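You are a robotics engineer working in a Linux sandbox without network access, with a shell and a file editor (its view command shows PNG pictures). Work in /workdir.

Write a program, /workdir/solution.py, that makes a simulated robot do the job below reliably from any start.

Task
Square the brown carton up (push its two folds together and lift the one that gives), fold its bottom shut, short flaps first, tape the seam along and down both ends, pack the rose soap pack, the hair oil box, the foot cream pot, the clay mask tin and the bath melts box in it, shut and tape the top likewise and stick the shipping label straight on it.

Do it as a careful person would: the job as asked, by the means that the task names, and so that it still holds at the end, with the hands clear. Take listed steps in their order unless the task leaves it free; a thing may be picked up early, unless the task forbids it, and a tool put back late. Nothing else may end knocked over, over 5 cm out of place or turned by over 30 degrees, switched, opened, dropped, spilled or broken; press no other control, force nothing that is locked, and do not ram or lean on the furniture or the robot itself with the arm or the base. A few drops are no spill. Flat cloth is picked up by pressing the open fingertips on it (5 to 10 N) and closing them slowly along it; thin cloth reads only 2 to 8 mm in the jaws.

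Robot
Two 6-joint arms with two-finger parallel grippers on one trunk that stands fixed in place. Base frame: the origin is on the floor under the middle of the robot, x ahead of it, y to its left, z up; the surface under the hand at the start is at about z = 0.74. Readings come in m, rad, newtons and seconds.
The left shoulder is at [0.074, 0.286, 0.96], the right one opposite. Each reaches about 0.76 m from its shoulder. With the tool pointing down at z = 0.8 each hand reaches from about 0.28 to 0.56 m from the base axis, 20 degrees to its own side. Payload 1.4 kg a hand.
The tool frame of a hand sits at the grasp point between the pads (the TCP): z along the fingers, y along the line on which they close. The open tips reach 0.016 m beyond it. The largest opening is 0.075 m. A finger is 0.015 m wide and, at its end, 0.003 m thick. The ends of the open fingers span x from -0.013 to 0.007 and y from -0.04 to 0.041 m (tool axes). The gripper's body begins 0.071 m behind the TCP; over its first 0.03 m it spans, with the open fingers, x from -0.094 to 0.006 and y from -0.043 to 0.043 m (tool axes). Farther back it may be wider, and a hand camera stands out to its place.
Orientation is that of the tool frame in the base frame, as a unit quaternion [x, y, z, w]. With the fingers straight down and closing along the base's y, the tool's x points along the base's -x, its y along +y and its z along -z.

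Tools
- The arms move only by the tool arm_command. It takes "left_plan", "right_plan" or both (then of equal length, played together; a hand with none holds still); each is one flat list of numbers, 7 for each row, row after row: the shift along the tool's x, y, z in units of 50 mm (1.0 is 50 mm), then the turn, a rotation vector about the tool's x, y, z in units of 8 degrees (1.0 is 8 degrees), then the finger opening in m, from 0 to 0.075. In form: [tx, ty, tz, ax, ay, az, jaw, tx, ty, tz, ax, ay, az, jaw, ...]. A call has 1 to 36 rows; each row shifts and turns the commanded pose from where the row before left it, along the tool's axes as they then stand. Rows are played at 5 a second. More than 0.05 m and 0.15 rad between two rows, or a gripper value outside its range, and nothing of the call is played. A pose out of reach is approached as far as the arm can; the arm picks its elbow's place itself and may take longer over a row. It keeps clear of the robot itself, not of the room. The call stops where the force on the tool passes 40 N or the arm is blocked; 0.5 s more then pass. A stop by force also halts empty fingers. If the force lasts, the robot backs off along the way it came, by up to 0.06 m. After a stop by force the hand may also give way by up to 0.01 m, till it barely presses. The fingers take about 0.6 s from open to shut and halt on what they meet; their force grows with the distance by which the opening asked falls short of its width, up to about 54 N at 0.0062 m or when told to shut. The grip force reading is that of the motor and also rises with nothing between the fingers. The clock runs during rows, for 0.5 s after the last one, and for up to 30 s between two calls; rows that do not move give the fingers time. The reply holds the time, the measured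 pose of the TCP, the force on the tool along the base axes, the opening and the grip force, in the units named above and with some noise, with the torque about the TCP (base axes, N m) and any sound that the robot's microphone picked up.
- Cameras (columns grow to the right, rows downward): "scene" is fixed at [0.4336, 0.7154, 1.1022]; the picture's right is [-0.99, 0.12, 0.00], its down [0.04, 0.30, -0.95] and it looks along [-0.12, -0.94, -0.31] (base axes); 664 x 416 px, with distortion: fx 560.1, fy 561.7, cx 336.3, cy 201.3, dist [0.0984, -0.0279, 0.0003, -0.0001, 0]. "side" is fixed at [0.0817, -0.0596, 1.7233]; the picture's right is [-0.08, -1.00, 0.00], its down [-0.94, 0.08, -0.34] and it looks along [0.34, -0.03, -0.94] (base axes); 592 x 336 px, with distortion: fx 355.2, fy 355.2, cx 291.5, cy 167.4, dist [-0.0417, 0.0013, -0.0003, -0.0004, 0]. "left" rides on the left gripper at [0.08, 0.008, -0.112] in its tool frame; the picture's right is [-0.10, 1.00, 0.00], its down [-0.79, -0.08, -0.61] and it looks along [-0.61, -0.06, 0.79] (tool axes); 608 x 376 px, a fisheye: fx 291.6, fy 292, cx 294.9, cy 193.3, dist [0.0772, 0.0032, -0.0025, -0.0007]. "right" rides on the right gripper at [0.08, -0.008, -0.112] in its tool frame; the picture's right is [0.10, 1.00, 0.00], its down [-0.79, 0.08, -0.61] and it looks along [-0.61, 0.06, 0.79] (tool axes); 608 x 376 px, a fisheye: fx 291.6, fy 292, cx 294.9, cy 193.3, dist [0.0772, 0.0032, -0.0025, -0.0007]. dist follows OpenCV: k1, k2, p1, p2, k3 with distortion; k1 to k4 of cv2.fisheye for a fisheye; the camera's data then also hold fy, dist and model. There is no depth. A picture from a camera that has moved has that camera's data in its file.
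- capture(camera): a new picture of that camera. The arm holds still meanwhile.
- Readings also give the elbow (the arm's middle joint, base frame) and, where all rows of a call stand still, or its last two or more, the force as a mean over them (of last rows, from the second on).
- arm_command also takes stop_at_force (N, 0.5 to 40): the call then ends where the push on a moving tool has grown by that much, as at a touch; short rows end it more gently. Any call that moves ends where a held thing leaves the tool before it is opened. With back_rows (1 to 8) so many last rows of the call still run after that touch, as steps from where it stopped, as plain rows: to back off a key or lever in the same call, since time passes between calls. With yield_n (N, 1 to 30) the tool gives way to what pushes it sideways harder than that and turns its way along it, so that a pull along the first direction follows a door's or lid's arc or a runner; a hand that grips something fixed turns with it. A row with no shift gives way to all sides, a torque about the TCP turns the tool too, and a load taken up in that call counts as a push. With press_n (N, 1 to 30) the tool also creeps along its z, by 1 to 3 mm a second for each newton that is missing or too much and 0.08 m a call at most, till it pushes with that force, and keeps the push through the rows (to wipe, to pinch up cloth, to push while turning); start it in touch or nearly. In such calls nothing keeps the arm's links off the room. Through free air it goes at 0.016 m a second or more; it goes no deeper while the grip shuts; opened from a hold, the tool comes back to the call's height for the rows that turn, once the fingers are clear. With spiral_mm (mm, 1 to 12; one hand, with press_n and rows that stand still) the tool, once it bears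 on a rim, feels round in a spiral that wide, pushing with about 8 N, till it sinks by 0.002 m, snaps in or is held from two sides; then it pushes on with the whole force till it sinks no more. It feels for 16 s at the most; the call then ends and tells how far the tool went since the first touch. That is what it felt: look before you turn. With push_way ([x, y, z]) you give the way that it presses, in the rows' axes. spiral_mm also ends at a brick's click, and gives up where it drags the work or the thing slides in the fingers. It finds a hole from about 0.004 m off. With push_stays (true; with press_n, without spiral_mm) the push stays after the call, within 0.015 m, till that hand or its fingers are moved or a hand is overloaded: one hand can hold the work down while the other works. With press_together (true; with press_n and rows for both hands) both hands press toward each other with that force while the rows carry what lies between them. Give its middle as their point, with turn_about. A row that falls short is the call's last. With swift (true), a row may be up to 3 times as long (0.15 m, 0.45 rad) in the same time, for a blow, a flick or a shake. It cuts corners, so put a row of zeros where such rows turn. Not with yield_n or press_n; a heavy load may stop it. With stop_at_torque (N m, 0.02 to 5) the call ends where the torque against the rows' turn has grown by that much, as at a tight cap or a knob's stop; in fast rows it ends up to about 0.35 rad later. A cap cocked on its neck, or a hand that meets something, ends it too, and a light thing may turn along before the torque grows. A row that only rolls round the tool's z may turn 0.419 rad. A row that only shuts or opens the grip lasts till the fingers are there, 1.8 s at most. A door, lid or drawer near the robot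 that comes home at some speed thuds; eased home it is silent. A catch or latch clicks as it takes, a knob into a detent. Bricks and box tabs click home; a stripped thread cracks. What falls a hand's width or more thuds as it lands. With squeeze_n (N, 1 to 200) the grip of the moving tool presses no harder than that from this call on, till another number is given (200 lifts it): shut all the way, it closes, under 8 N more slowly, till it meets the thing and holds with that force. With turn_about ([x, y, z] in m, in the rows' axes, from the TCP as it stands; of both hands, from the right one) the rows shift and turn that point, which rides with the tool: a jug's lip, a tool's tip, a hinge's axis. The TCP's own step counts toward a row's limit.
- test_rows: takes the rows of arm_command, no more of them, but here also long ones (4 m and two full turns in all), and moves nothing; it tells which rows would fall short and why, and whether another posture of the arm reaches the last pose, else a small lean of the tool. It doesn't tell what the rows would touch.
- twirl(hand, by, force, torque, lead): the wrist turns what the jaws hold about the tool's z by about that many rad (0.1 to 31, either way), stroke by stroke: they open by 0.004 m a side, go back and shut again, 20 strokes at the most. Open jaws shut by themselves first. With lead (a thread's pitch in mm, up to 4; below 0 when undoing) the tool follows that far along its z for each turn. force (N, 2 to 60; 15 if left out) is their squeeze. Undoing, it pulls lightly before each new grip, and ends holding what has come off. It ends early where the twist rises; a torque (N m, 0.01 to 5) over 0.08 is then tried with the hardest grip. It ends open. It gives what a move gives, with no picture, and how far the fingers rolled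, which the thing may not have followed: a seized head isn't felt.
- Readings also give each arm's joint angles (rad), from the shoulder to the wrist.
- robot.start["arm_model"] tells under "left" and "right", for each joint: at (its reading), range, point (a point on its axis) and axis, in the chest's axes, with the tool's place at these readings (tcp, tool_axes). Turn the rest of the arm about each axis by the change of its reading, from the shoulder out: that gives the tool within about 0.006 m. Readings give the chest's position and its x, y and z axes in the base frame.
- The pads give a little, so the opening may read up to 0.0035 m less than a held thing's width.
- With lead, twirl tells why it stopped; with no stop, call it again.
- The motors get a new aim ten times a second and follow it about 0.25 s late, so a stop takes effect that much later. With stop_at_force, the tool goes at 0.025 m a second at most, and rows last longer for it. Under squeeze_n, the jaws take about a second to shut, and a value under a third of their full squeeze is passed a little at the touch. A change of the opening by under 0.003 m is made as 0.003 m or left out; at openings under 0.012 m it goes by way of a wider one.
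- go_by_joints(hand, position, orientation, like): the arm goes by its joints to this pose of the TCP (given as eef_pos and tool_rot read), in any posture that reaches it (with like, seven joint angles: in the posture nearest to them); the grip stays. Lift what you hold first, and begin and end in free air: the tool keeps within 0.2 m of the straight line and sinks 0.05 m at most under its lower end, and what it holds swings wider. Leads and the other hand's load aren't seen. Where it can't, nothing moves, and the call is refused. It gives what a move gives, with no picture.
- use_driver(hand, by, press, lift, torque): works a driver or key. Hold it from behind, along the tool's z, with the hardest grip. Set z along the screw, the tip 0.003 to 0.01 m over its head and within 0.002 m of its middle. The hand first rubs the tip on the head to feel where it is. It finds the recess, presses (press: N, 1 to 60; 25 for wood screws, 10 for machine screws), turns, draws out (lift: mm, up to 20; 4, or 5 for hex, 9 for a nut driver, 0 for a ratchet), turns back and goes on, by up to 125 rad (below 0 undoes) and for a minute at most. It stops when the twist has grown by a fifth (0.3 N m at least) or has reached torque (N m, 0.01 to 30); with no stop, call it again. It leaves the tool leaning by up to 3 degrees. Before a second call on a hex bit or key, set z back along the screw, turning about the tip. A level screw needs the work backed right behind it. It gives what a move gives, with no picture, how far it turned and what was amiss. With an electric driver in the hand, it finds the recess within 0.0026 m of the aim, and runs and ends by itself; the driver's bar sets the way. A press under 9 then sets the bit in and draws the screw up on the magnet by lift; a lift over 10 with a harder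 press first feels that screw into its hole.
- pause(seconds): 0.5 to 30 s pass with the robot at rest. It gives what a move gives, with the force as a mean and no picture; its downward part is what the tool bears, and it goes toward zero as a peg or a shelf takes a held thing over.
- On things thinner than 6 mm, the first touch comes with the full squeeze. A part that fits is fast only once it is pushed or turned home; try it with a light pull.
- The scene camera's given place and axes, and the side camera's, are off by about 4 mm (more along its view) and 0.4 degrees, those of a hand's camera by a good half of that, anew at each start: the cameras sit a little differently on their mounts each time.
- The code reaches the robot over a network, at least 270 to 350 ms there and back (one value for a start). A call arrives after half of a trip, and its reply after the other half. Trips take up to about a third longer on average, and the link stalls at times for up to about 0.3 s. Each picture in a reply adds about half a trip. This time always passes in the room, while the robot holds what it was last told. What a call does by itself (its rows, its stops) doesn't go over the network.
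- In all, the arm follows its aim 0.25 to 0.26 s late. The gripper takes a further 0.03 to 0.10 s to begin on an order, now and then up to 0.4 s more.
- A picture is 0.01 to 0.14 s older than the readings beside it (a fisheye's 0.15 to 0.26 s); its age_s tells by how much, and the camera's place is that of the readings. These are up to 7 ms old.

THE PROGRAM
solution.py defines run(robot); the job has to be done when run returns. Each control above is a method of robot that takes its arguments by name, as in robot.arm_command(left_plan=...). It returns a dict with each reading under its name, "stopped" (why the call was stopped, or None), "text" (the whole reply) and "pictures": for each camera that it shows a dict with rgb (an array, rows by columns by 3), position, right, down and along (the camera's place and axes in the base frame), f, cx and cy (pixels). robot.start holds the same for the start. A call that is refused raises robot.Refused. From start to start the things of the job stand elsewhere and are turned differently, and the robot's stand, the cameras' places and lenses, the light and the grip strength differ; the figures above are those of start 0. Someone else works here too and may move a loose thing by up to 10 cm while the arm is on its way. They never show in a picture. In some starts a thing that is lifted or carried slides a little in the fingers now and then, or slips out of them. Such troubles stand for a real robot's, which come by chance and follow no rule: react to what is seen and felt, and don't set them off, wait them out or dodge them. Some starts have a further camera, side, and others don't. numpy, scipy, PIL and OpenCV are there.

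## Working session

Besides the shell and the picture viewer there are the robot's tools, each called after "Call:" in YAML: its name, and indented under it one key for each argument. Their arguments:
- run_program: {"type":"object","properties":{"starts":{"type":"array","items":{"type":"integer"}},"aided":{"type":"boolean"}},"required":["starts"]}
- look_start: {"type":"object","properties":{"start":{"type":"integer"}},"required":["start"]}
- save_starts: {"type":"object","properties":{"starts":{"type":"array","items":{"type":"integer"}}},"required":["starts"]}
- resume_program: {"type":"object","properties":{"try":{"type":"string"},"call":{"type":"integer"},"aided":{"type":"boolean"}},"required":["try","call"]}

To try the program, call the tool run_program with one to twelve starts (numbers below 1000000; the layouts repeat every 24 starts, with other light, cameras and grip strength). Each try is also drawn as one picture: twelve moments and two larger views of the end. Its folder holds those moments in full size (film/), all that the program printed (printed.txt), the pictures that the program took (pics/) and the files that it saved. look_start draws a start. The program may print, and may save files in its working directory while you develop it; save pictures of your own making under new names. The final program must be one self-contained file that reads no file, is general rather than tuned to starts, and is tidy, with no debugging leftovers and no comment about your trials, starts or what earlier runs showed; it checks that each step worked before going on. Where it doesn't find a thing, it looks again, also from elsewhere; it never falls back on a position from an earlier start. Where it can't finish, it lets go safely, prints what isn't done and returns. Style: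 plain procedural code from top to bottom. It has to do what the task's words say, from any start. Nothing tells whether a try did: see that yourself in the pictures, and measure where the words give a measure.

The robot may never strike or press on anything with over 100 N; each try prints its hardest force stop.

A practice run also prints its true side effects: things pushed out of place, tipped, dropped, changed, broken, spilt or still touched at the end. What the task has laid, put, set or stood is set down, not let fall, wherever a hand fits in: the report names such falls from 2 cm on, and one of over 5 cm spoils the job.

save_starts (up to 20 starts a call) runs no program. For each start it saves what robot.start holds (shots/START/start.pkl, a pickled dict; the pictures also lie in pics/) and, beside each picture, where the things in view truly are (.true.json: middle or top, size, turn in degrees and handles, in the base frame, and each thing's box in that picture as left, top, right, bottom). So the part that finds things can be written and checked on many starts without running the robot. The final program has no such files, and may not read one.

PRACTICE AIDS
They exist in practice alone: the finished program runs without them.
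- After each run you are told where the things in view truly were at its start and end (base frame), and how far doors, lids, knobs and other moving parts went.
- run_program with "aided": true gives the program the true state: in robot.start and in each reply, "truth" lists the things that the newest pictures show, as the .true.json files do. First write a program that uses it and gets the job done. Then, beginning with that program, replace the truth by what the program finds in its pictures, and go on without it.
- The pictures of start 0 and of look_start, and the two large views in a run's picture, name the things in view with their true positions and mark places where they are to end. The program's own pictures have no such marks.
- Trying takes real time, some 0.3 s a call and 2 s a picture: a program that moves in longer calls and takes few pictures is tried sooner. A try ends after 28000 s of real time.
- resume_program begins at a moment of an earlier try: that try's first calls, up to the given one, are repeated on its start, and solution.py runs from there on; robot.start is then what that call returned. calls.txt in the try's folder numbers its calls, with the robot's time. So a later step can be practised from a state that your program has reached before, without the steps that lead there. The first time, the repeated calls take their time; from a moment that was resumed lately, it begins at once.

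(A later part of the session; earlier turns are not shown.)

Call:
run_program:
  starts: [119,102,114,100,103,104,105,106,107,109,111,118]
  aided: false

```text
start 119: the program ran to its end; ended at 1786 s after 940 calls; force stops 0; side effects: none; picture: runs/114_start119/film.png
truly, at the start (base frame, m): brown carton middle [0.521, -0.244, 0.742], turned -106.0 degrees; rose soap pack middle [0.392, 0.014, 0.754], turned 162.0 degrees; brown carton inside top [0.48, -0.232, 0.818], turned -106.0 degrees; hair oil box middle [0.516, 0.074, 0.757], turned -126.0 degrees; foot cream pot middle [0.369, -0.108, 0.759], turned -56.0 degrees; clay mask tin middle [0.513, -0.049, 0.754], turned 157.0 degrees; bath melts box middle [0.65, -0.112, 0.758], turned -78.0 degrees; shipping label middle [0.621, 0.032, 0.815], turned -81.0 degrees; brown carton back bottom flap middle [0.396, -0.364, 0.751], turned to 0.0 degrees (shut 90.0, open 0.0); purple face cloth middle [0.402, 0.284, 0.768], its own corners [[0.425, 0.397, 0.743], [0.461, 0.28, 0.745], [0.368, 0.17, 0.743], [0.466, 0.302, 0.786]], 21% lying open; brown carton right bottom flap middle [0.391, -0.394, 0.744], turned to -0.0 degrees (shut 90.0, open 0.0); brown carton front bottom flap middle [0.438, -0.22, 0.742], turned to 0.0 degrees (shut 90.0, open 0.0); brown carton left bottom flap middle [0.45, -0.192, 0.748], turned to 0.0 degrees (shut 90.0, open 0.0); brown carton back wall middle [0.479, -0.388, 0.751], turned to 178.0 degrees (shut 90.0, open 0.0); brown carton right wall middle [0.471, -0.417, 0.744], turned to 2.0 degrees (shut 90.0, open 0.0); brown carton left wall middle [0.529, -0.215, 0.748], turned to 2.0 degrees (shut 90.0, open 0.0)
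truly, at the end (base frame, m): brown carton middle [0.544, -0.201, 0.79], turned -54.0 degrees; shipping label middle [0.452, -0.26, 0.84], turned -144.0 degrees; brown carton back top flap middle [0.45, -0.269, 0.838], turned to 90.1 degrees (shut 90.0, open 0.0); brown carton back wall middle [0.419, -0.291, 0.79], turned to 90.2 degrees (shut 90.0, open 0.0); purple face cloth middle [0.402, 0.284, 0.768], its own corners [[0.425, 0.397, 0.743], [0.461, 0.28, 0.745], [0.368, 0.17, 0.743], [0.466, 0.302, 0.786]], 21% lying open; brown carton right top flap middle [0.522, -0.302, 0.834], turned to 89.8 degrees (shut 90.0, open 0.0); brown carton left top flap middle [0.442, -0.19, 0.834], turned to 89.8 degrees (shut 90.0, open 0.0); brown carton front top flap middle [0.513, -0.223, 0.838], turned to 90.1 degrees (shut 90.0, open 0.0); brown carton back bottom flap middle [0.45, -0.269, 0.742], turned to 90.0 degrees (shut 90.0, open 0.0); brown carton right wall middle [0.544, -0.333, 0.79], turned to 89.8 degrees (shut 90.0, open 0.0); brown carton left wall middle [0.419, -0.159, 0.79], turned to 89.8 degrees (shut 90.0, open 0.0); brown carton left bottom flap middle [0.442, -0.19, 0.745], turned to 89.7 degrees (shut 90.0, open 0.0); teal tape gun middle [0.543, -0.602, 0.769], turned 16.0 degrees
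truly, parts that move: brown carton back bottom flap turns from 90 (shut) to 0 (open) degrees: 0 at the start, -14.3 to 90.3 on the way, 90 at the end; brown carton right bottom flap turns from 90 (shut) to 0 (open) degrees: -0 at the start, -0 to 112.9 on the way, 89.7 at the end; brown carton front bottom flap turns from 90 (shut) to 0 (open) degrees: 0 at the start, -1.5 to 90.3 on the way, 90 at the end; brown carton left bottom flap turns from 90 (shut) to 0 (open) degrees: 0 at the start, -0.3 to 122.5 on the way, 89.7 at the end; brown carton back wall turns from 90 (shut) to 0 (open) degrees: 178 at the start, 45 to 178 on the way, 90.2 at the end; brown carton right wall turns from 90 (shut) to 0 (open) degrees: 2 at the start, 2 to 135 on the way, 89.8 at the end; brown carton left wall turns from 90 (shut) to 0 (open) degrees: 2 at the start, 2 to 99.5 on the way, 89.8 at the end; brown carton right top flap turns from 90 (shut) to 0 (open) degrees: -0 at the start, -61.8 to 124.3 on the way, 89.8 at the end
The carton is packed, sealed and labelled.

start 102: the program ran to its end; ended at 1658 s after 889 calls; force stops 0; side effects: none; picture: runs/114_start102/film.png
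truly, at the start (base frame, m): rose soap pack middle [0.443, 0.167, 0.754], turned 77.0 degrees; brown carton inside top [0.483, -0.155, 0.818], turned -90.0 degrees; hair oil box middle [0.535, 0.183, 0.757], turned 78.0 degrees; foot cream pot middle [0.4, -0.02, 0.759], turned -7.0 degrees; clay mask tin middle [0.543, 0.063, 0.754], turned 20.0 degrees; bath melts box middle [0.421, 0.079, 0.758], turned 4.0 degrees; shipping label middle [0.64, 0.115, 0.815], turned -90.0 degrees; brown carton left bottom flap middle [0.443, -0.125, 0.748], turned to 0.0 degrees (shut 90.0, open 0.0); brown carton front bottom flap middle [0.439, -0.155, 0.742], turned to 0.0 degrees (shut 90.0, open 0.0); brown carton back bottom flap middle [0.439, -0.305, 0.751], turned to 0.0 degrees (shut 90.0, open 0.0); brown carton left wall middle [0.525, -0.125, 0.748], turned to 2.0 degrees (shut 90.0, open 0.0); purple face cloth middle [0.452, 0.385, 0.768], its own corners [[0.475, 0.497, 0.743], [0.511, 0.38, 0.745], [0.418, 0.271, 0.743], [0.516, 0.402, 0.786]], 21% lying open; brown carton right bottom flap middle [0.443, -0.335, 0.744], turned to -0.0 degrees (shut 90.0, open 0.0); brown carton back wall middle [0.525, -0.305, 0.751], turned to 178.0 degrees (shut 90.0, open 0.0); brown carton right wall middle [0.525, -0.335, 0.744], turned to 2.0 degrees (shut 90.0, open 0.0); brown carton left top flap middle [0.607, -0.125, 0.748], turned to 0.0 degrees (shut 90.0, open 0.0)
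truly, at the end (base frame, m): brown carton middle [0.522, -0.213, 0.79], turned -65.0 degrees; shipping label middle [0.419, -0.265, 0.84], turned -156.0 degrees; brown carton back top flap middle [0.418, -0.262, 0.838], turned to 90.3 degrees (shut 90.0, open 0.0); brown carton back wall middle [0.383, -0.279, 0.79], turned to 90.3 degrees (shut 90.0, open 0.0); brown carton right top flap middle [0.481, -0.308, 0.834], turned to 90.0 degrees (shut 90.0, open 0.0); purple face cloth middle [0.452, 0.385, 0.768], its own corners [[0.475, 0.497, 0.743], [0.511, 0.38, 0.745], [0.418, 0.271, 0.743], [0.516, 0.402, 0.786]], 21% lying open; brown carton right wall middle [0.497, -0.343, 0.79], turned to 89.7 degrees (shut 90.0, open 0.0); brown carton left top flap middle [0.424, -0.184, 0.834], turned to 90.0 degrees (shut 90.0, open 0.0); brown carton front top flap middle [0.488, -0.229, 0.838], turned to 90.3 degrees (shut 90.0, open 0.0); brown carton back bottom flap middle [0.418, -0.262, 0.742], turned to 90.0 degrees (shut 90.0, open 0.0); brown carton left wall middle [0.408, -0.149, 0.79], turned to 89.7 degrees (shut 90.0, open 0.0); brown carton left bottom flap middle [0.424, -0.184, 0.745], turned to 89.7 degrees (shut 90.0, open 0.0); teal tape gun middle [0.561, -0.524, 0.769], turned 10.0 degrees; soap dish middle [0.1, -0.8, 0.852], turned -180.0 degrees
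truly, parts that move: brown carton left bottom flap turns from 90 (shut) to 0 (open) degrees: 0 at the start, 0 to 132.1 on the way, 89.7 at the end; brown carton front bottom flap turns from 90 (shut) to 0 (open) degrees: 0 at the start, -1.4 to 90.3 on the way, 90 at the end; brown carton back bottom flap turns from 90 (shut) to 0 (open) degrees: 0 at the start, -15.5 to 90.3 on the way, 90 at the end; brown carton left wall turns from 90 (shut) to 0 (open) degrees: 2 at the start, 2 to 105.8 on the way, 89.7 at the end; brown carton right bottom flap turns from 90 (shut) to 0 (open) degrees: -0 at the start, -0 to 127 on the way, 89.7 at the end; brown carton back wall turns from 90 (shut) to 0 (open) degrees: 178 at the start, 46.2 to 178 on the way, 90.3 at the end; brown carton right wall turns from 90 (shut) to 0 (open) degrees: 2 at the start, 2 to 133.8 on the way, 89.7 at the end; brown carton left top flap turns from 90 (shut) to 0 (open) degrees: 0 at the start, -68.1 to 120.5 on the way, 90 at the end
The carton is packed, sealed and labelled.

start 114: the program ran to its end; ended at 756 s after 294 calls; force stops 0; side effects: none; picture: runs/114_start114/film.png
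truly, at the start (base frame, m): brown carton middle [0.425, -0.255, 0.742], turned -90.0 degrees; rose soap pack middle [0.296, 0.074, 0.754], turned -143.0 degrees; brown carton inside top [0.383, -0.255, 0.818], turned -90.0 degrees; hair oil box middle [0.414, 0.059, 0.757], turned 166.0 degrees; foot cream pot middle [0.295, -0.077, 0.759], turned -113.0 degrees; clay mask tin middle [0.42, -0.024, 0.754], turned -159.0 degrees; bath melts box middle [0.614, -0.164, 0.758], turned 165.0 degrees; shipping label middle [0.54, 0.015, 0.815], turned -90.0 degrees; purple face cloth middle [0.352, 0.284, 0.768], its own corners [[0.375, 0.397, 0.743], [0.411, 0.28, 0.745], [0.318, 0.17, 0.743], [0.416, 0.302, 0.786]], 21% lying open; brown carton front bottom flap middle [0.339, -0.255, 0.742], turned to 0.0 degrees (shut 90.0, open 0.0); brown carton left bottom flap middle [0.343, -0.225, 0.748], turned to 0.0 degrees (shut 90.0, open 0.0); brown carton back bottom flap middle [0.339, -0.405, 0.751], turned to 0.0 degrees (shut 90.0, open 0.0); brown carton left wall middle [0.425, -0.225, 0.748], turned to 2.0 degrees (shut 90.0, open 0.0); brown carton right bottom flap middle [0.343, -0.435, 0.744], turned to -0.0 degrees (shut 90.0, open 0.0); brown carton back wall middle [0.425, -0.405, 0.751], turned to 178.0 degrees (shut 90.0, open 0.0); brown carton right wall middle [0.425, -0.435, 0.744], turned to 2.0 degrees (shut 90.0, open 0.0)
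truly, at the end (base frame, m): brown carton middle [0.296, -0.325, 0.864], turned -78.0 degrees; rose soap pack middle [0.296, 0.074, 0.754], turned -143.0 degrees; brown carton inside top [0.371, -0.309, 0.906], turned -78.0 degrees; hair oil box middle [0.414, 0.059, 0.757], turned 166.0 degrees; foot cream pot middle [0.268, -0.06, 0.759], turned -112.0 degrees; clay mask tin middle [0.423, -0.023, 0.754], turned -160.0 degrees; bath melts box middle [0.614, -0.164, 0.758], turned 165.0 degrees; shipping label middle [0.54, 0.015, 0.815], turned -90.0 degrees; brown carton front bottom flap middle [0.296, -0.325, 0.95], turned to 0.1 degrees (shut 90.0, open 0.0); brown carton right bottom flap middle [0.394, -0.439, 0.946], turned to 0.0 degrees (shut 90.0, open 0.0); brown carton right wall middle [0.394, -0.439, 0.864], turned to 70.7 degrees (shut 90.0, open 0.0); brown carton left bottom flap middle [0.351, -0.231, 0.946], turned to 1.5 degrees (shut 90.0, open 0.0); brown carton back bottom flap middle [0.449, -0.343, 0.95], turned to -0.3 degrees (shut 90.0, open 0.0); brown carton left wall middle [0.351, -0.23, 0.864], turned to 70.7 degrees (shut 90.0, open 0.0); brown carton front top flap middle [0.297, -0.325, 0.778], turned to 1.0 degrees (shut 90.0, open 0.0); brown carton back wall middle [0.449, -0.343, 0.864], turned to 109.3 degrees (shut 90.0, open 0.0)
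truly, parts that move: brown carton front bottom flap turns from 90 (shut) to 0 (open) degrees: 0 at the start, 0 to 0.1 on the way, 0.1 at the end; brown carton left bottom flap turns from 90 (shut) to 0 (open) degrees: 0 at the start, 0 to 3.2 on the way, 1.5 at the end; brown carton back bottom flap turns from 90 (shut) to 0 (open) degrees: 0 at the start, -16.5 to 7.3 on the way, -0.3 at the end; brown carton left wall turns from 90 (shut) to 0 (open) degrees: 2 at the start, 2 to 104.6 on the way, 70.7 at the end; brown carton right bottom flap turns from 90 (shut) to 0 (open) degrees: -0 at the start, -0 to -0 on the way, 0 at the end; brown carton back wall turns from 90 (shut) to 0 (open) degrees: 178 at the start, 47.6 to 178 on the way, 109.3 at the end; brown carton right wall turns from 90 (shut) to 0 (open) degrees: 2 at the start, 2 to 132.4 on the way, 70.7 at the end; brown carton left top flap turns from 90 (shut) to 0 (open) degrees: 0 at the start, -3.8 to 0.4 on the way, -1.3 at the end
Trouble: the carton has not stood up.
Trouble: the carton is not seen.
Trouble: the carton is not seen.
Trouble: a long flap cannot be gripped.
Trouble: a long flap cannot be gripped.
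Trouble: a long flap cannot be gripped.
Not done: fold the short bottom flaps, fold the long bottom flaps, tape the bottom, turn the carton over, open its top, pack the rose soap pack, pack the hair oil box, pack the foot cream pot, pack the clay mask tin, pack the bath melts box, fold the short top flaps, fold the long top flaps, tape the top, stick the label on, put the tape gun back, draw the hands back.

start 100: the program ran to its end; ended at 1765 s after 942 calls; force stops 1, the hardest at 40 N; side effects: none; picture: runs/114_start100/film.png
truly, at the start (base frame, m): brown carton middle [0.425, -0.255, 0.742], turned -90.0 degrees; rose soap pack middle [0.322, 0.071, 0.754], turned 162.0 degrees; brown carton inside top [0.383, -0.255, 0.818], turned -90.0 degrees; hair oil box middle [0.45, 0.06, 0.757], turned 96.0 degrees; foot cream pot middle [0.307, -0.035, 0.759], turned 71.0 degrees; clay mask tin middle [0.439, -0.099, 0.754], turned 64.0 degrees; bath melts box middle [0.675, -0.049, 0.758], turned -158.0 degrees; shipping label middle [0.54, 0.015, 0.815], turned -90.0 degrees; brown carton left bottom flap middle [0.343, -0.225, 0.748], turned to 0.0 degrees (shut 90.0, open 0.0); brown carton front bottom flap middle [0.339, -0.255, 0.742], turned to 0.0 degrees (shut 90.0, open 0.0); purple face cloth middle [0.352, 0.284, 0.768], its own corners [[0.375, 0.397, 0.743], [0.411, 0.28, 0.745], [0.318, 0.17, 0.743], [0.416, 0.302, 0.786]], 21% lying open; brown carton left wall middle [0.425, -0.225, 0.748], turned to 2.0 degrees (shut 90.0, open 0.0); brown carton back bottom flap middle [0.339, -0.405, 0.751], turned to 0.0 degrees (shut 90.0, open 0.0); brown carton right bottom flap middle [0.343, -0.435, 0.744], turned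 to -0.0 degrees (shut 90.0, open 0.0); brown carton back wall middle [0.425, -0.405, 0.751], turned to 178.0 degrees (shut 90.0, open 0.0); brown carton left top flap middle [0.507, -0.225, 0.748], turned to 0.0 degrees (shut 90.0, open 0.0)
truly, at the end (base frame, m): brown carton middle [0.484, -0.216, 0.79], turned -60.0 degrees; shipping label middle [0.39, -0.272, 0.84], turned -151.0 degrees; brown carton back top flap middle [0.385, -0.275, 0.838], turned to 90.3 degrees (shut 90.0, open 0.0); brown carton back wall middle [0.352, -0.294, 0.79], turned to 90.7 degrees (shut 90.0, open 0.0); brown carton right top flap middle [0.452, -0.315, 0.834], turned to 90.0 degrees (shut 90.0, open 0.0); purple face cloth middle [0.352, 0.284, 0.768], its own corners [[0.375, 0.397, 0.743], [0.411, 0.28, 0.745], [0.318, 0.17, 0.743], [0.416, 0.302, 0.786]], 21% lying open; brown carton left top flap middle [0.384, -0.195, 0.834], turned to 90.0 degrees (shut 90.0, open 0.0); brown carton front top flap middle [0.451, -0.235, 0.838], turned to 90.3 degrees (shut 90.0, open 0.0); brown carton right wall middle [0.471, -0.348, 0.79], turned to 89.3 degrees (shut 90.0, open 0.0); brown carton back bottom flap middle [0.385, -0.275, 0.742], turned to 90.0 degrees (shut 90.0, open 0.0); brown carton left wall middle [0.364, -0.163, 0.79], turned to 89.3 degrees (shut 90.0, open 0.0); brown carton left bottom flap middle [0.384, -0.195, 0.745], turned to 89.7 degrees (shut 90.0, open 0.0); teal tape gun middle [0.459, -0.629, 0.769], turned 10.0 degrees
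truly, parts that move: brown carton left bottom flap turns from 90 (shut) to 0 (open) degrees: 0 at the start, 0 to 130.7 on the way, 89.7 at the end; brown carton front bottom flap turns from 90 (shut) to 0 (open) degrees: 0 at the start, -4.9 to 90.3 on the way, 90 at the end; brown carton left wall turns from 90 (shut) to 0 (open) degrees: 2 at the start, 2 to 104.7 on the way, 89.3 at the end; brown carton back bottom flap turns from 90 (shut) to 0 (open) degrees: 0 at the start, -16 to 90.3 on the way, 90 at the end; brown carton right bottom flap turns from 90 (shut) to 0 (open) degrees: -0 at the start, -0 to 131.1 on the way, 89.7 at the end; brown carton back wall turns from 90 (shut) to 0 (open) degrees: 178 at the start, 46.6 to 178 on the way, 90.7 at the end; brown carton left top flap turns from 90 (shut) to 0 (open) degrees: 0 at the start, -68.5 to 122 on the way, 90 at the end; brown carton right wall turns from 90 (shut) to 0 (open) degrees: 2 at the start, 2 to 133.4 on the way, 89.3 at the end
Trouble: an arm is held up.
The carton is packed, sealed and labelled.

start 103: the program ran to its end; ended at 1715 s after 923 calls; force stops 0; side effects: none; picture: runs/114_start103/film.png
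truly, at the start (base frame, m): brown carton middle [0.43, -0.193, 0.742], turned -78.0 degrees; rose soap pack middle [0.336, 0.162, 0.754], turned 76.0 degrees; brown carton inside top [0.389, -0.202, 0.818], turned -78.0 degrees; hair oil box middle [0.485, 0.008, 0.757], turned -63.0 degrees; foot cream pot middle [0.371, -0.026, 0.759], turned -120.0 degrees; clay mask tin middle [0.293, -0.045, 0.754], turned 4.0 degrees; bath melts box middle [0.625, 0.05, 0.758], turned 146.0 degrees; shipping label middle [0.432, 0.181, 0.815], turned -83.0 degrees; brown carton front bottom flap middle [0.346, -0.212, 0.742], turned to 0.0 degrees (shut 90.0, open 0.0); brown carton left bottom flap middle [0.343, -0.181, 0.748], turned to 0.0 degrees (shut 90.0, open 0.0); brown carton back bottom flap middle [0.378, -0.358, 0.751], turned to 0.0 degrees (shut 90.0, open 0.0); brown carton left wall middle [0.424, -0.164, 0.748], turned to 2.0 degrees (shut 90.0, open 0.0); label feeder middle [0.457, 0.184, 0.777], turned -83.0 degrees; brown carton back wall middle [0.463, -0.339, 0.751], turned to 178.0 degrees (shut 90.0, open 0.0); brown carton left top flap middle [0.504, -0.146, 0.748], turned to 0.0 degrees (shut 90.0, open 0.0); brown carton front top flap middle [0.515, -0.174, 0.742], turned to 0.0 degrees (shut 90.0, open 0.0)
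truly, at the end (base frame, m): brown carton middle [0.493, -0.192, 0.79], turned -58.0 degrees; shipping label middle [0.398, -0.251, 0.84], turned -148.0 degrees; purple face cloth middle [0.352, 0.384, 0.768], its own corners [[0.375, 0.497, 0.743], [0.411, 0.38, 0.745], [0.318, 0.27, 0.743], [0.416, 0.402, 0.786]], 21% lying open; brown carton back top flap middle [0.396, -0.256, 0.838], turned to 90.3 degrees (shut 90.0, open 0.0); brown carton back wall middle [0.364, -0.276, 0.79], turned to 90.8 degrees (shut 90.0, open 0.0); brown carton right top flap middle [0.464, -0.293, 0.834], turned to 90.0 degrees (shut 90.0, open 0.0); brown carton left top flap middle [0.392, -0.176, 0.834], turned to 90.0 degrees (shut 90.0, open 0.0); brown carton front top flap middle [0.46, -0.213, 0.838], turned to 90.3 degrees (shut 90.0, open 0.0); teal tape gun middle [0.455, -0.526, 0.769], turned 8.0 degrees; brown carton left wall middle [0.371, -0.144, 0.79], turned to 89.2 degrees (shut 90.0, open 0.0); brown carton left bottom flap middle [0.392, -0.176, 0.745], turned to 89.7 degrees (shut 90.0, open 0.0); label feeder middle [0.457, 0.184, 0.777], turned -83.0 degrees; sponge middle [0.33, -0.8, 0.856]
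truly, parts that move: brown carton front bottom flap turns from 90 (shut) to 0 (open) degrees: 0 at the start, -1.5 to 90.3 on the way, 90 at the end; brown carton left bottom flap turns from 90 (shut) to 0 (open) degrees: 0 at the start, 0 to 130.3 on the way, 89.7 at the end; brown carton back bottom flap turns from 90 (shut) to 0 (open) degrees: 0 at the start, -15.1 to 90.3 on the way, 90 at the end; brown carton left wall turns from 90 (shut) to 0 (open) degrees: 2 at the start, 2 to 135 on the way, 89.2 at the end; brown carton back wall turns from 90 (shut) to 0 (open) degrees: 178 at the start, 45 to 178 on the way, 90.8 at the end; brown carton left top flap turns from 90 (shut) to 0 (open) degrees: 0 at the start, -80.8 to 129 on the way, 90 at the end; brown carton front top flap turns from 90 (shut) to 0 (open) degrees: 0 at the start, -37.7 to 90.3 on the way, 90.3 at the end; brown carton back top flap turns from 90 (shut) to 0 (open) degrees: 0 at the start, -14.6 to 90.3 on the way, 90.3 at the end
The carton is packed, sealed and labelled.

start 104: the program ran to its end; ended at 1737 s after 923 calls; force stops 0; side effects: none; picture: runs/114_start104/film.png
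truly, at the start (base frame, m): brown carton middle [0.465, -0.113, 0.742], turned -82.0 degrees; rose soap pack middle [0.318, 0.181, 0.754], turned -160.0 degrees; brown carton inside top [0.423, -0.119, 0.818], turned -82.0 degrees; hair oil box middle [0.422, 0.209, 0.757], turned -107.0 degrees; foot cream pot middle [0.326, 0.073, 0.759], turned 12.0 degrees; clay mask tin middle [0.463, 0.077, 0.754], turned 104.0 degrees; bath melts box middle [0.712, 0.144, 0.758], turned 116.0 degrees; shipping label middle [0.514, 0.232, 0.815], turned -86.0 degrees; purple face cloth middle [0.352, 0.435, 0.768], its own corners [[0.375, 0.547, 0.743], [0.41, 0.43, 0.745], [0.318, 0.32, 0.743], [0.416, 0.452, 0.786]], 21% lying open; brown carton left bottom flap middle [0.379, -0.095, 0.748], turned to 0.0 degrees (shut 90.0, open 0.0); brown carton front bottom flap middle [0.379, -0.125, 0.742], turned to 0.0 degrees (shut 90.0, open 0.0); brown carton left wall middle [0.461, -0.083, 0.748], turned to 2.0 degrees (shut 90.0, open 0.0); brown carton back bottom flap middle [0.4, -0.273, 0.751], turned to 0.0 degrees (shut 90.0, open 0.0); brown carton right bottom flap middle [0.408, -0.303, 0.744], turned to -0.0 degrees (shut 90.0, open 0.0); brown carton back wall middle [0.485, -0.262, 0.751], turned to 178.0 degrees (shut 90.0, open 0.0); brown carton left top flap middle [0.542, -0.072, 0.748], turned to 0.0 degrees (shut 90.0, open 0.0)
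truly, at the end (base frame, m): brown carton middle [0.477, -0.152, 0.79], turned -63.0 degrees; shipping label middle [0.377, -0.203, 0.84], turned -154.0 degrees; purple face cloth middle [0.352, 0.435, 0.768], its own corners [[0.375, 0.547, 0.743], [0.41, 0.43, 0.745], [0.318, 0.32, 0.743], [0.416, 0.452, 0.786]], 21% lying open; brown carton back top flap middle [0.375, -0.205, 0.838], turned to 90.3 degrees (shut 90.0, open 0.0); brown carton right top flap middle [0.44, -0.249, 0.834], turned to 90.0 degrees (shut 90.0, open 0.0); brown carton back wall middle [0.341, -0.222, 0.79], turned to 90.6 degrees (shut 90.0, open 0.0); brown carton right wall middle [0.457, -0.283, 0.79], turned to 89.4 degrees (shut 90.0, open 0.0); teal tape gun middle [0.451, -0.45, 0.769], turned 17.0 degrees; brown carton front top flap middle [0.443, -0.17, 0.838], turned to 90.3 degrees (shut 90.0, open 0.0); brown carton left top flap middle [0.378, -0.126, 0.834], turned to 90.0 degrees (shut 90.0, open 0.0); brown carton back bottom flap middle [0.375, -0.205, 0.742], turned to 90.0 degrees (shut 90.0, open 0.0); sponge middle [0.33, -0.75, 0.856]; brown carton left wall middle [0.361, -0.092, 0.79], turned to 89.4 degrees (shut 90.0, open 0.0); soap dispenser pump middle [0.2, -0.84, 0.998], slid to -0.0 (shut 0.0, open 0.013); brown carton left bottom flap middle [0.378, -0.126, 0.745], turned to 89.7 degrees (shut 90.0, open 0.0); label feeder middle [0.54, 0.233, 0.777], turned -86.0 degrees
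truly, parts that move: brown carton left bottom flap turns from 90 (shut) to 0 (open) degrees: 0 at the start, 0 to 130.9 on the way, 89.7 at the end; brown carton front bottom flap turns from 90 (shut) to 0 (open) degrees: 0 at the start, -2.7 to 90.3 on the way, 90 at the end; brown carton left wall turns from 90 (shut) to 0 (open) degrees: 2 at the start, 2 to 105.5 on the way, 89.4 at the end; brown carton back bottom flap turns from 90 (shut) to 0 (open) degrees: 0 at the start, -14.1 to 90.3 on the way, 90 at the end; brown carton right bottom flap turns from 90 (shut) to 0 (open) degrees: -0 at the start, -0.6 to 127.9 on the way, 89.7 at the end; brown carton back wall turns from 90 (shut) to 0 (open) degrees: 178 at the start, 46.6 to 178 on the way, 90.6 at the end; brown carton left top flap turns from 90 (shut) to 0 (open) degrees: 0 at the start, -55.4 to 125.7 on the way, 90 at the end; soap dispenser pump slides from 0 (shut) to 13 (open) mm: -0 at the start, -0 to -0 on the way, -0 at the end
The carton is packed, sealed and labelled.

start 105: the program ran to its end; ended at 1659 s after 901 calls; force stops 0; side effects: none; picture: runs/114_start105/film.png
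truly, at the start (base frame, m): brown carton middle [0.475, -0.155, 0.742], turned -90.0 degrees; rose soap pack middle [0.383, 0.198, 0.754], turned -70.0 degrees; brown carton inside top [0.433, -0.155, 0.818], turned -90.0 degrees; hair oil box middle [0.634, 0.006, 0.757], turned -27.0 degrees; foot cream pot middle [0.357, 0.051, 0.759], turned -60.0 degrees; clay mask tin middle [0.465, 0.035, 0.754], turned -105.0 degrees; bath melts box middle [0.539, 0.004, 0.758], turned -179.0 degrees; shipping label middle [0.59, 0.115, 0.815], turned -90.0 degrees; brown carton left bottom flap middle [0.393, -0.125, 0.748], turned to 0.0 degrees (shut 90.0, open 0.0); brown carton front bottom flap middle [0.389, -0.155, 0.742], turned to 0.0 degrees (shut 90.0, open 0.0); purple face cloth middle [0.402, 0.384, 0.768], its own corners [[0.425, 0.497, 0.743], [0.461, 0.38, 0.745], [0.368, 0.27, 0.743], [0.466, 0.402, 0.786]], 21% lying open; brown carton left wall middle [0.475, -0.125, 0.748], turned to 2.0 degrees (shut 90.0, open 0.0); brown carton back bottom flap middle [0.389, -0.305, 0.751], turned to 0.0 degrees (shut 90.0, open 0.0); brown carton right bottom flap middle [0.393, -0.335, 0.744], turned to -0.0 degrees (shut 90.0, open 0.0); brown carton back wall middle [0.475, -0.305, 0.751], turned to 178.0 degrees (shut 90.0, open 0.0); brown carton left top flap middle [0.557, -0.125, 0.748], turned to 0.0 degrees (shut 90.0, open 0.0)
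truly, at the end (base frame, m): brown carton middle [0.488, -0.175, 0.79], turned -63.0 degrees; shipping label middle [0.385, -0.228, 0.84], turned -154.0 degrees; purple face cloth middle [0.402, 0.384, 0.768], its own corners [[0.425, 0.497, 0.743], [0.461, 0.38, 0.745], [0.368, 0.27, 0.743], [0.466, 0.402, 0.786]], 21% lying open; brown carton back top flap middle [0.385, -0.228, 0.838], turned to 90.3 degrees (shut 90.0, open 0.0); brown carton back wall middle [0.351, -0.246, 0.79], turned to 90.6 degrees (shut 90.0, open 0.0); brown carton right top flap middle [0.45, -0.272, 0.834], turned to 90.0 degrees (shut 90.0, open 0.0); brown carton right wall middle [0.468, -0.306, 0.79], turned to 89.4 degrees (shut 90.0, open 0.0); brown carton left top flap middle [0.389, -0.149, 0.834], turned to 90.0 degrees (shut 90.0, open 0.0); brown carton front top flap middle [0.454, -0.192, 0.838], turned to 90.1 degrees (shut 90.0, open 0.0); brown carton back bottom flap middle [0.385, -0.228, 0.742], turned to 90.0 degrees (shut 90.0, open 0.0); teal tape gun middle [0.514, -0.528, 0.769], turned 10.0 degrees; brown carton left wall middle [0.372, -0.115, 0.79], turned to 89.4 degrees (shut 90.0, open 0.0); brown carton left bottom flap middle [0.389, -0.149, 0.745], turned to 89.7 degrees (shut 90.0, open 0.0); sponge middle [0.38, -0.8, 0.856]
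truly, parts that move: brown carton left bottom flap turns from 90 (shut) to 0 (open) degrees: 0 at the start, -1.1 to 130.7 on the way, 89.7 at the end; brown carton front bottom flap turns from 90 (shut) to 0 (open) degrees: 0 at the start, -1.6 to 90.3 on the way, 90 at the end; brown carton left wall turns from 90 (shut) to 0 (open) degrees: 2 at the start, 2 to 133.5 on the way, 89.4 at the end; brown carton back bottom flap turns from 90 (shut) to 0 (open) degrees: 0 at the start, -14.6 to 90.3 on the way, 90 at the end; brown carton right bottom flap turns from 90 (shut) to 0 (open) degrees: -0 at the start, -0 to 131.7 on the way, 89.7 at the end; brown carton back wall turns from 90 (shut) to 0 (open) degrees: 178 at the start, 46.5 to 178 on the way, 90.6 at the end; brown carton left top flap turns from 90 (shut) to 0 (open) degrees: 0 at the start, -66.8 to 129 on the way, 90 at the end; brown carton right wall turns from 90 (shut) to 0 (open) degrees: 2 at the start, 2 to 133.5 on the way, 89.4 at the end
Trouble: the hair oil box has been moved to a tight place.
The carton is packed, sealed and labelled.

start 106: the program ran to its end; ended at 1628 s after 859 calls; force stops 0; side effects: none; picture: runs/114_start106/film.png
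truly, at the start (base frame, m): brown carton middle [0.425, -0.155, 0.742], turned -90.0 degrees; rose soap pack middle [0.346, 0.183, 0.754], turned -73.0 degrees; brown carton inside top [0.383, -0.155, 0.818], turned -90.0 degrees; hair oil box middle [0.415, 0.145, 0.757], turned -94.0 degrees; foot cream pot middle [0.288, 0.047, 0.759], turned 159.0 degrees; clay mask tin middle [0.437, 0.016, 0.754], turned 55.0 degrees; bath melts box middle [0.594, -0.121, 0.758], turned -72.0 degrees; shipping label middle [0.54, 0.115, 0.815], turned -90.0 degrees; brown carton left bottom flap middle [0.343, -0.125, 0.748], turned to 0.0 degrees (shut 90.0, open 0.0); brown carton front bottom flap middle [0.339, -0.155, 0.742], turned to 0.0 degrees (shut 90.0, open 0.0); brown carton left wall middle [0.425, -0.125, 0.748], turned to 2.0 degrees (shut 90.0, open 0.0); brown carton back bottom flap middle [0.339, -0.305, 0.751], turned to 0.0 degrees (shut 90.0, open 0.0); purple face cloth middle [0.352, 0.384, 0.768], its own corners [[0.375, 0.497, 0.743], [0.411, 0.38, 0.745], [0.318, 0.27, 0.743], [0.416, 0.402, 0.786]], 21% lying open; brown carton back wall middle [0.425, -0.305, 0.751], turned to 178.0 degrees (shut 90.0, open 0.0); brown carton left top flap middle [0.507, -0.125, 0.748], turned to 0.0 degrees (shut 90.0, open 0.0); brown carton front top flap middle [0.511, -0.155, 0.742], turned to 0.0 degrees (shut 90.0, open 0.0)
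truly, at the end (base frame, m): brown carton middle [0.484, -0.198, 0.79], turned -61.0 degrees; shipping label middle [0.384, -0.253, 0.84], turned -152.0 degrees; purple face cloth middle [0.352, 0.384, 0.768], its own corners [[0.375, 0.497, 0.743], [0.411, 0.38, 0.745], [0.318, 0.27, 0.743], [0.416, 0.402, 0.786]], 21% lying open; brown carton back top flap middle [0.383, -0.255, 0.838], turned to 90.3 degrees (shut 90.0, open 0.0); brown carton back wall middle [0.35, -0.274, 0.79], turned to 90.6 degrees (shut 90.0, open 0.0); brown carton right top flap middle [0.45, -0.296, 0.834], turned to 90.0 degrees (shut 90.0, open 0.0); brown carton right wall middle [0.468, -0.33, 0.79], turned to 89.4 degrees (shut 90.0, open 0.0); brown carton left top flap middle [0.384, -0.176, 0.834], turned to 90.0 degrees (shut 90.0, open 0.0); brown carton front top flap middle [0.45, -0.217, 0.838], turned to 90.3 degrees (shut 90.0, open 0.0); brown carton back bottom flap middle [0.383, -0.255, 0.742], turned to 90.0 degrees (shut 90.0, open 0.0); teal tape gun middle [0.461, -0.528, 0.769], turned 11.0 degrees; brown carton left wall middle [0.365, -0.143, 0.79], turned to 89.4 degrees (shut 90.0, open 0.0); brown carton left bottom flap middle [0.384, -0.176, 0.745], turned to 89.7 degrees (shut 90.0, open 0.0); sponge middle [0.33, -0.8, 0.856]
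truly, parts that move: brown carton left bottom flap turns from 90 (shut) to 0 (open) degrees: 0 at the start, 0 to 125.7 on the way, 89.7 at the end; brown carton front bottom flap turns from 90 (shut) to 0 (open) degrees: 0 at the start, -1.5 to 90.3 on the way, 90 at the end; brown carton left wall turns from 90 (shut) to 0 (open) degrees: 2 at the start, 2 to 104.6 on the way, 89.4 at the end; brown carton back bottom flap turns from 90 (shut) to 0 (open) degrees: 0 at the start, -14.5 to 90.3 on the way, 90 at the end; brown carton back wall turns from 90 (shut) to 0 (open) degrees: 178 at the start, 47.3 to 178 on the way, 90.6 at the end; brown carton left top flap turns from 90 (shut) to 0 (open) degrees: 0 at the start, -69.6 to 128.1 on the way, 90 at the end; brown carton front top flap turns from 90 (shut) to 0 (open) degrees: 0 at the start, -36.3 to 90.3 on the way, 90.3 at the end; brown carton right bottom flap turns from 90 (shut) to 0 (open) degrees: -0 at the start, -0.3 to 130.8 on the way, 89.7 at the end
Trouble: a thing has slipped from the fingers.
The carton is packed, sealed and labelled.

start 107: the program ran to its end; ended at 976 s after 440 calls; force stops 0; side effects: none; picture: runs/114_start107/film.png
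truly, at the start (base frame, m): brown carton middle [0.441, -0.168, 0.742], turned -72.0 degrees; rose soap pack middle [0.296, 0.183, 0.754], turned -88.0 degrees; brown carton inside top [0.401, -0.181, 0.818], turned -72.0 degrees; hair oil box middle [0.325, 0.09, 0.757], turned 12.0 degrees; foot cream pot middle [0.348, 0.009, 0.759], turned 67.0 degrees; clay mask tin middle [0.436, 0.115, 0.754], turned 138.0 degrees; bath melts box middle [0.578, -0.04, 0.758], turned -62.0 degrees; shipping label middle [0.579, 0.138, 0.815], turned -76.0 degrees; brown carton left bottom flap middle [0.353, -0.165, 0.748], turned to 0.0 degrees (shut 90.0, open 0.0); brown carton front bottom flap middle [0.359, -0.195, 0.742], turned to 0.0 degrees (shut 90.0, open 0.0); brown carton left wall middle [0.432, -0.14, 0.748], turned to 2.0 degrees (shut 90.0, open 0.0); purple face cloth middle [0.352, 0.384, 0.768], its own corners [[0.375, 0.497, 0.743], [0.411, 0.38, 0.745], [0.318, 0.27, 0.743], [0.416, 0.402, 0.786]], 21% lying open; brown carton back bottom flap middle [0.406, -0.337, 0.751], turned to 0.0 degrees (shut 90.0, open 0.0); brown carton left top flap middle [0.51, -0.114, 0.748], turned to 0.0 degrees (shut 90.0, open 0.0); brown carton front top flap middle [0.523, -0.141, 0.742], turned to 0.0 degrees (shut 90.0, open 0.0); brown carton back wall middle [0.488, -0.311, 0.751], turned to 178.0 degrees (shut 90.0, open 0.0)
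truly, at the end (base frame, m): brown carton middle [0.331, -0.216, 0.864], turned -53.0 degrees; rose soap pack middle [0.296, 0.183, 0.754], turned -88.0 degrees; brown carton inside top [0.392, -0.17, 0.906], turned -53.0 degrees; hair oil box middle [0.325, 0.09, 0.757], turned 12.0 degrees; foot cream pot middle [0.348, 0.009, 0.759], turned 67.0 degrees; clay mask tin middle [0.436, 0.115, 0.754], turned 138.0 degrees; bath melts box middle [0.579, -0.04, 0.758], turned -62.0 degrees; shipping label middle [0.579, 0.138, 0.815], turned -76.0 degrees; brown carton front bottom flap middle [0.355, -0.197, 0.935], turned to 52.9 degrees (shut 90.0, open 0.0); purple face cloth middle [0.352, 0.384, 0.768], its own corners [[0.375, 0.497, 0.743], [0.411, 0.38, 0.745], [0.318, 0.27, 0.743], [0.416, 0.402, 0.786]], 21% lying open; brown carton right bottom flap middle [0.434, -0.225, 0.91], turned to 87.2 degrees (shut 90.0, open 0.0); brown carton right wall middle [0.456, -0.255, 0.864], turned to 89.9 degrees (shut 90.0, open 0.0); brown carton front top flap middle [0.331, -0.215, 0.778], turned to 0.5 degrees (shut 90.0, open 0.0); brown carton left bottom flap middle [0.351, -0.115, 0.91], turned to 87.2 degrees (shut 90.0, open 0.0); brown carton back bottom flap middle [0.43, -0.142, 0.935], turned to 52.9 degrees (shut 90.0, open 0.0); brown carton right top flap middle [0.456, -0.255, 0.782], turned to -0.0 degrees (shut 90.0, open 0.0)
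truly, parts that move: brown carton left bottom flap turns from 90 (shut) to 0 (open) degrees: 0 at the start, 0 to 126.7 on the way, 87.2 at the end; brown carton front bottom flap turns from 90 (shut) to 0 (open) degrees: 0 at the start, -3.8 to 90.3 on the way, 52.9 at the end; brown carton left wall turns from 90 (shut) to 0 (open) degrees: 2 at the start, 2 to 133.2 on the way, 89.9 at the end; brown carton back bottom flap turns from 90 (shut) to 0 (open) degrees: 0 at the start, -18 to 90.3 on the way, 52.9 at the end; brown carton left top flap turns from 90 (shut) to 0 (open) degrees: 0 at the start, 0 to 0 on the way, -0 at the end; brown carton front top flap turns from 90 (shut) to 0 (open) degrees: 0 at the start, 0 to 2.8 on the way, 0.5 at the end; brown carton back wall turns from 90 (shut) to 0 (open) degrees: 178 at the start, 46.8 to 178 on the way, 90.1 at the end; brown carton back top flap turns from 90 (shut) to 0 (open) degrees: 0 at the start, 0 to 0.9 on the way, 0.5 at the end
Trouble: a thing has slipped from the fingers.
Trouble: the gun is not seen.
Trouble: the gun is not seen.
Trouble: the gun is not seen.
Trouble: the gun is not seen.
Trouble: the gun is not seen.
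Trouble: the gun is not seen.
Not done: tape the bottom, turn the carton over, open its top, pack the rose soap pack, pack the hair oil box, pack the foot cream pot, pack the clay mask tin, pack the bath melts box, fold the short top flaps, fold the long top flaps, tape the top, stick the label on, put the tape gun back, draw the hands back.

start 109: the program ran to its end; ended at 1729 s after 908 calls; force stops 0; side effects: none; picture: runs/114_start109/film.png
truly, at the start (base frame, m): brown carton middle [0.325, -0.255, 0.742], turned -90.0 degrees; rose soap pack middle [0.238, 0.093, 0.754], turned -129.0 degrees; brown carton inside top [0.283, -0.255, 0.818], turned -90.0 degrees; hair oil box middle [0.363, 0.101, 0.757], turned -93.0 degrees; foot cream pot middle [0.404, -0.108, 0.759], turned 154.0 degrees; clay mask tin middle [0.241, -0.004, 0.754], turned 39.0 degrees; bath melts box middle [0.582, -0.062, 0.758], turned -176.0 degrees; shipping label middle [0.44, 0.015, 0.815], turned -90.0 degrees; purple face cloth middle [0.252, 0.284, 0.768], its own corners [[0.275, 0.397, 0.743], [0.311, 0.28, 0.745], [0.218, 0.17, 0.743], [0.316, 0.302, 0.786]], 21% lying open; brown carton left wall middle [0.325, -0.225, 0.748], turned to 2.0 degrees (shut 90.0, open 0.0); brown carton left bottom flap middle [0.243, -0.225, 0.748], turned to 0.0 degrees (shut 90.0, open 0.0); brown carton front bottom flap middle [0.239, -0.255, 0.742], turned to 0.0 degrees (shut 90.0, open 0.0); brown carton left top flap middle [0.407, -0.225, 0.748], turned to 0.0 degrees (shut 90.0, open 0.0); brown carton front top flap middle [0.411, -0.255, 0.742], turned to 0.0 degrees (shut 90.0, open 0.0); brown carton back wall middle [0.325, -0.405, 0.751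], turned to 178.0 degrees (shut 90.0, open 0.0); brown carton back bottom flap middle [0.239, -0.405, 0.751], turned to 0.0 degrees (shut 90.0, open 0.0)
truly, at the end (base frame, m): brown carton middle [0.443, -0.208, 0.79], turned -69.0 degrees; shipping label middle [0.34, -0.255, 0.84], turned -160.0 degrees; brown carton back top flap middle [0.337, -0.253, 0.838], turned to 90.3 degrees (shut 90.0, open 0.0); brown carton right top flap middle [0.396, -0.302, 0.834], turned to 90.0 degrees (shut 90.0, open 0.0); brown carton back wall middle [0.301, -0.267, 0.79], turned to 91.5 degrees (shut 90.0, open 0.0); purple face cloth middle [0.252, 0.284, 0.768], its own corners [[0.275, 0.397, 0.743], [0.311, 0.28, 0.745], [0.218, 0.17, 0.743], [0.316, 0.302, 0.786]], 21% lying open; brown carton right wall middle [0.411, -0.337, 0.79], turned to 88.5 degrees (shut 90.0, open 0.0); brown carton front top flap middle [0.408, -0.222, 0.838], turned to 90.3 degrees (shut 90.0, open 0.0); brown carton left top flap middle [0.348, -0.173, 0.834], turned to 90.0 degrees (shut 90.0, open 0.0); brown carton back bottom flap middle [0.337, -0.253, 0.742], turned to 90.0 degrees (shut 90.0, open 0.0); teal tape gun middle [0.359, -0.629, 0.769], turned 10.0 degrees; brown carton left wall middle [0.333, -0.138, 0.79], turned to 88.5 degrees (shut 90.0, open 0.0); brown carton left bottom flap middle [0.348, -0.173, 0.745], turned to 89.7 degrees (shut 90.0, open 0.0); blue sleep shorts middle [0.507, 0.256, 0.772], its own corners (two of the hem, then the upper outer ends) [[0.555, 0.216, 0.741], [0.535, 0.326, 0.741], [0.558, 0.343, 0.766], [0.598, 0.213, 0.745]], the middle of its top edge [0.515, 0.341, 0.785], 19% lying open
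truly, parts that move: brown carton left wall turns from 90 (shut) to 0 (open) degrees: 2 at the start, 2 to 106.4 on the way, 88.5 at the end; brown carton left bottom flap turns from 90 (shut) to 0 (open) degrees: 0 at the start, -0.4 to 122.6 on the way, 89.7 at the end; brown carton front bottom flap turns from 90 (shut) to 0 (open) degrees: 0 at the start, -2.4 to 90.3 on the way, 90 at the end; brown carton left top flap turns from 90 (shut) to 0 (open) degrees: 0 at the start, -69.5 to 126.2 on the way, 90 at the end; brown carton front top flap turns from 90 (shut) to 0 (open) degrees: 0 at the start, -30 to 90.3 on the way, 90.3 at the end; brown carton back wall turns from 90 (shut) to 0 (open) degrees: 178 at the start, 45.1 to 178 on the way, 91.5 at the end; brown carton back bottom flap turns from 90 (shut) to 0 (open) degrees: 0 at the start, -28.6 to 90.3 on the way, 90 at the end; brown carton right bottom flap turns from 90 (shut) to 0 (open) degrees: -0 at the start, -0.2 to 127.8 on the way, 89.7 at the end
The carton is packed, sealed and labelled.

start 111: the program ran to its end; ended at 1853 s after 981 calls; force stops 1, the hardest at 40 N; side effects: none; picture: runs/114_start111/film.png
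truly, at the start (base frame, m): brown carton middle [0.325, -0.155, 0.742], turned -90.0 degrees; rose soap pack middle [0.225, 0.155, 0.754], turned -87.0 degrees; brown carton inside top [0.283, -0.155, 0.818], turned -90.0 degrees; hair oil box middle [0.336, 0.197, 0.757], turned -160.0 degrees; foot cream pot middle [0.195, 0.026, 0.759], turned -91.0 degrees; clay mask tin middle [0.276, 0.047, 0.754], turned 20.0 degrees; bath melts box middle [0.5, -0.135, 0.758], turned 152.0 degrees; shipping label middle [0.44, 0.115, 0.815], turned -90.0 degrees; brown carton back wall middle [0.325, -0.305, 0.751], turned to 178.0 degrees (shut 90.0, open 0.0); brown carton back bottom flap middle [0.239, -0.305, 0.751], turned to 0.0 degrees (shut 90.0, open 0.0); brown carton left wall middle [0.325, -0.125, 0.748], turned to 2.0 degrees (shut 90.0, open 0.0); brown carton back top flap middle [0.411, -0.305, 0.751], turned to 0.0 degrees (shut 90.0, open 0.0); brown carton front bottom flap middle [0.239, -0.155, 0.742], turned to 0.0 degrees (shut 90.0, open 0.0); brown carton front top flap middle [0.411, -0.155, 0.742], turned to 0.0 degrees (shut 90.0, open 0.0); brown carton left bottom flap middle [0.243, -0.125, 0.748], turned to 0.0 degrees (shut 90.0, open 0.0); brown carton left top flap middle [0.407, -0.125, 0.748], turned to 0.0 degrees (shut 90.0, open 0.0)
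truly, at the end (base frame, m): brown carton middle [0.463, -0.213, 0.79], turned -61.0 degrees; shipping label middle [0.364, -0.27, 0.84], turned -154.0 degrees; purple face cloth middle [0.252, 0.384, 0.768], its own corners [[0.275, 0.497, 0.743], [0.311, 0.38, 0.745], [0.218, 0.27, 0.743], [0.316, 0.402, 0.786]], 21% lying open; brown carton back top flap middle [0.363, -0.27, 0.838], turned to 90.3 degrees (shut 90.0, open 0.0); brown carton back wall middle [0.329, -0.288, 0.79], turned to 90.6 degrees (shut 90.0, open 0.0); brown carton right top flap middle [0.429, -0.311, 0.834], turned to 90.0 degrees (shut 90.0, open 0.0); teal tape gun middle [0.359, -0.527, 0.769], turned 10.0 degrees; brown carton left top flap middle [0.363, -0.19, 0.834], turned to 90.0 degrees (shut 90.0, open 0.0); brown carton right wall middle [0.448, -0.344, 0.79], turned to 89.4 degrees (shut 90.0, open 0.0); brown carton front top flap middle [0.43, -0.231, 0.838], turned to 90.1 degrees (shut 90.0, open 0.0); brown carton left wall middle [0.345, -0.157, 0.79], turned to 89.4 degrees (shut 90.0, open 0.0); blue sleep shorts middle [0.507, 0.356, 0.772], its own corners (two of the hem, then the upper outer ends) [[0.555, 0.316, 0.741], [0.535, 0.426, 0.741], [0.558, 0.443, 0.766], [0.598, 0.313, 0.745]], the middle of its top edge [0.515, 0.441, 0.785], 19% lying open; brown carton left bottom flap middle [0.363, -0.19, 0.745], turned to 89.7 degrees (shut 90.0, open 0.0); brown carton front bottom flap middle [0.43, -0.231, 0.742], turned to 90.0 degrees (shut 90.0, open 0.0); sponge middle [0.23, -0.8, 0.856]
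truly, parts that move: brown carton back wall turns from 90 (shut) to 0 (open) degrees: 178 at the start, 45 to 178 on the way, 90.6 at the end; brown carton back bottom flap turns from 90 (shut) to 0 (open) degrees: 0 at the start, -29.9 to 90.3 on the way, 90 at the end; brown carton left wall turns from 90 (shut) to 0 (open) degrees: 2 at the start, 2 to 106 on the way, 89.4 at the end; brown carton back top flap turns from 90 (shut) to 0 (open) degrees: 0 at the start, -15.2 to 90.3 on the way, 90.3 at the end; brown carton front bottom flap turns from 90 (shut) to 0 (open) degrees: 0 at the start, -4.1 to 90.3 on the way, 90 at the end; brown carton front top flap turns from 90 (shut) to 0 (open) degrees: 0 at the start, -34.6 to 90.3 on the way, 90.1 at the end; brown carton left bottom flap turns from 90 (shut) to 0 (open) degrees: 0 at the start, 0 to 123.5 on the way, 89.7 at the end; brown carton left top flap turns from 90 (shut) to 0 (open) degrees: 0 at the start, -68.3 to 129 on the way, 90 at the end
The carton is packed, sealed and labelled.

start 118: the program ran to its end; ended at 1924 s after 991 calls; force stops 0; side effects: none; picture: runs/114_start118/film.png
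truly, at the start (base frame, m): brown carton middle [0.433, -0.277, 0.742], turned -79.0 degrees; rose soap pack middle [0.391, 0.014, 0.754], turned 91.0 degrees; brown carton inside top [0.392, -0.285, 0.818], turned -79.0 degrees; hair oil box middle [0.48, 0.063, 0.757], turned 90.0 degrees; foot cream pot middle [0.339, -0.07, 0.759], turned -80.0 degrees; clay mask tin middle [0.514, -0.079, 0.754], turned -90.0 degrees; bath melts box middle [0.6, -0.117, 0.758], turned -136.0 degrees; shipping label middle [0.547, 0.026, 0.815], turned -90.0 degrees; brown carton front bottom flap middle [0.349, -0.293, 0.742], turned to 0.0 degrees (shut 90.0, open 0.0); brown carton left bottom flap middle [0.347, -0.262, 0.748], turned to 0.0 degrees (shut 90.0, open 0.0); purple face cloth middle [0.402, 0.284, 0.768], its own corners [[0.425, 0.397, 0.743], [0.461, 0.28, 0.745], [0.368, 0.17, 0.743], [0.466, 0.302, 0.786]], 21% lying open; brown carton left wall middle [0.428, -0.247, 0.748], turned to 2.0 degrees (shut 90.0, open 0.0); brown carton back bottom flap middle [0.376, -0.44, 0.751], turned to 0.0 degrees (shut 90.0, open 0.0); brown carton back wall middle [0.461, -0.424, 0.751], turned to 178.0 degrees (shut 90.0, open 0.0); brown carton right bottom flap middle [0.386, -0.469, 0.744], turned to -0.0 degrees (shut 90.0, open 0.0); brown carton right wall middle [0.467, -0.454, 0.744], turned to 2.0 degrees (shut 90.0, open 0.0)
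truly, at the end (base frame, m): brown carton middle [0.476, -0.208, 0.79], turned -61.0 degrees; shipping label middle [0.38, -0.262, 0.84], turned -152.0 degrees; brown carton back top flap middle [0.376, -0.266, 0.838], turned to 90.2 degrees (shut 90.0, open 0.0); brown carton back wall middle [0.343, -0.284, 0.79], turned to 91.1 degrees (shut 90.0, open 0.0); brown carton right top flap middle [0.442, -0.306, 0.834], turned to 90.0 degrees (shut 90.0, open 0.0); purple face cloth middle [0.402, 0.284, 0.768], its own corners [[0.425, 0.397, 0.743], [0.461, 0.28, 0.745], [0.368, 0.17, 0.743], [0.466, 0.302, 0.786]], 21% lying open; brown carton left top flap middle [0.377, -0.185, 0.834], turned to 90.0 degrees (shut 90.0, open 0.0); brown carton right wall middle [0.461, -0.34, 0.79], turned to 88.9 degrees (shut 90.0, open 0.0); brown carton front top flap middle [0.443, -0.226, 0.838], turned to 90.3 degrees (shut 90.0, open 0.0); brown carton back bottom flap middle [0.376, -0.266, 0.742], turned to 90.0 degrees (shut 90.0, open 0.0); brown carton left wall middle [0.358, -0.152, 0.79], turned to 88.9 degrees (shut 90.0, open 0.0); brown carton left bottom flap middle [0.377, -0.185, 0.745], turned to 89.7 degrees (shut 90.0, open 0.0); teal tape gun middle [0.531, -0.61, 0.769], turned 19.0 degrees
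truly, parts that move: brown carton front bottom flap turns from 90 (shut) to 0 (open) degrees: 0 at the start, -2.2 to 90.3 on the way, 90 at the end; brown carton left bottom flap turns from 90 (shut) to 0 (open) degrees: 0 at the start, -0.4 to 123.7 on the way, 89.7 at the end; brown carton left wall turns from 90 (shut) to 0 (open) degrees: 2 at the start, 2 to 105 on the way, 88.9 at the end; brown carton back bottom flap turns from 90 (shut) to 0 (open) degrees: 0 at the start, -15.5 to 90.3 on the way, 90 at the end; brown carton back wall turns from 90 (shut) to 0 (open) degrees: 178 at the start, 47.5 to 178 on the way, 91.1 at the end; brown carton right bottom flap turns from 90 (shut) to 0 (open) degrees: -0 at the start, -0 to 128.5 on the way, 89.7 at the end; brown carton right wall turns from 90 (shut) to 0 (open) degrees: 2 at the start, 2 to 132.5 on the way, 88.9 at the end; brown carton left top flap turns from 90 (shut) to 0 (open) degrees: 0 at the start, -68.3 to 120 on the way, 90 at the end
Trouble: the clay mask tin cannot be gripped.
Trouble: the clay mask tin has been moved to a tight place.
The carton is packed, sealed and labelled.
```

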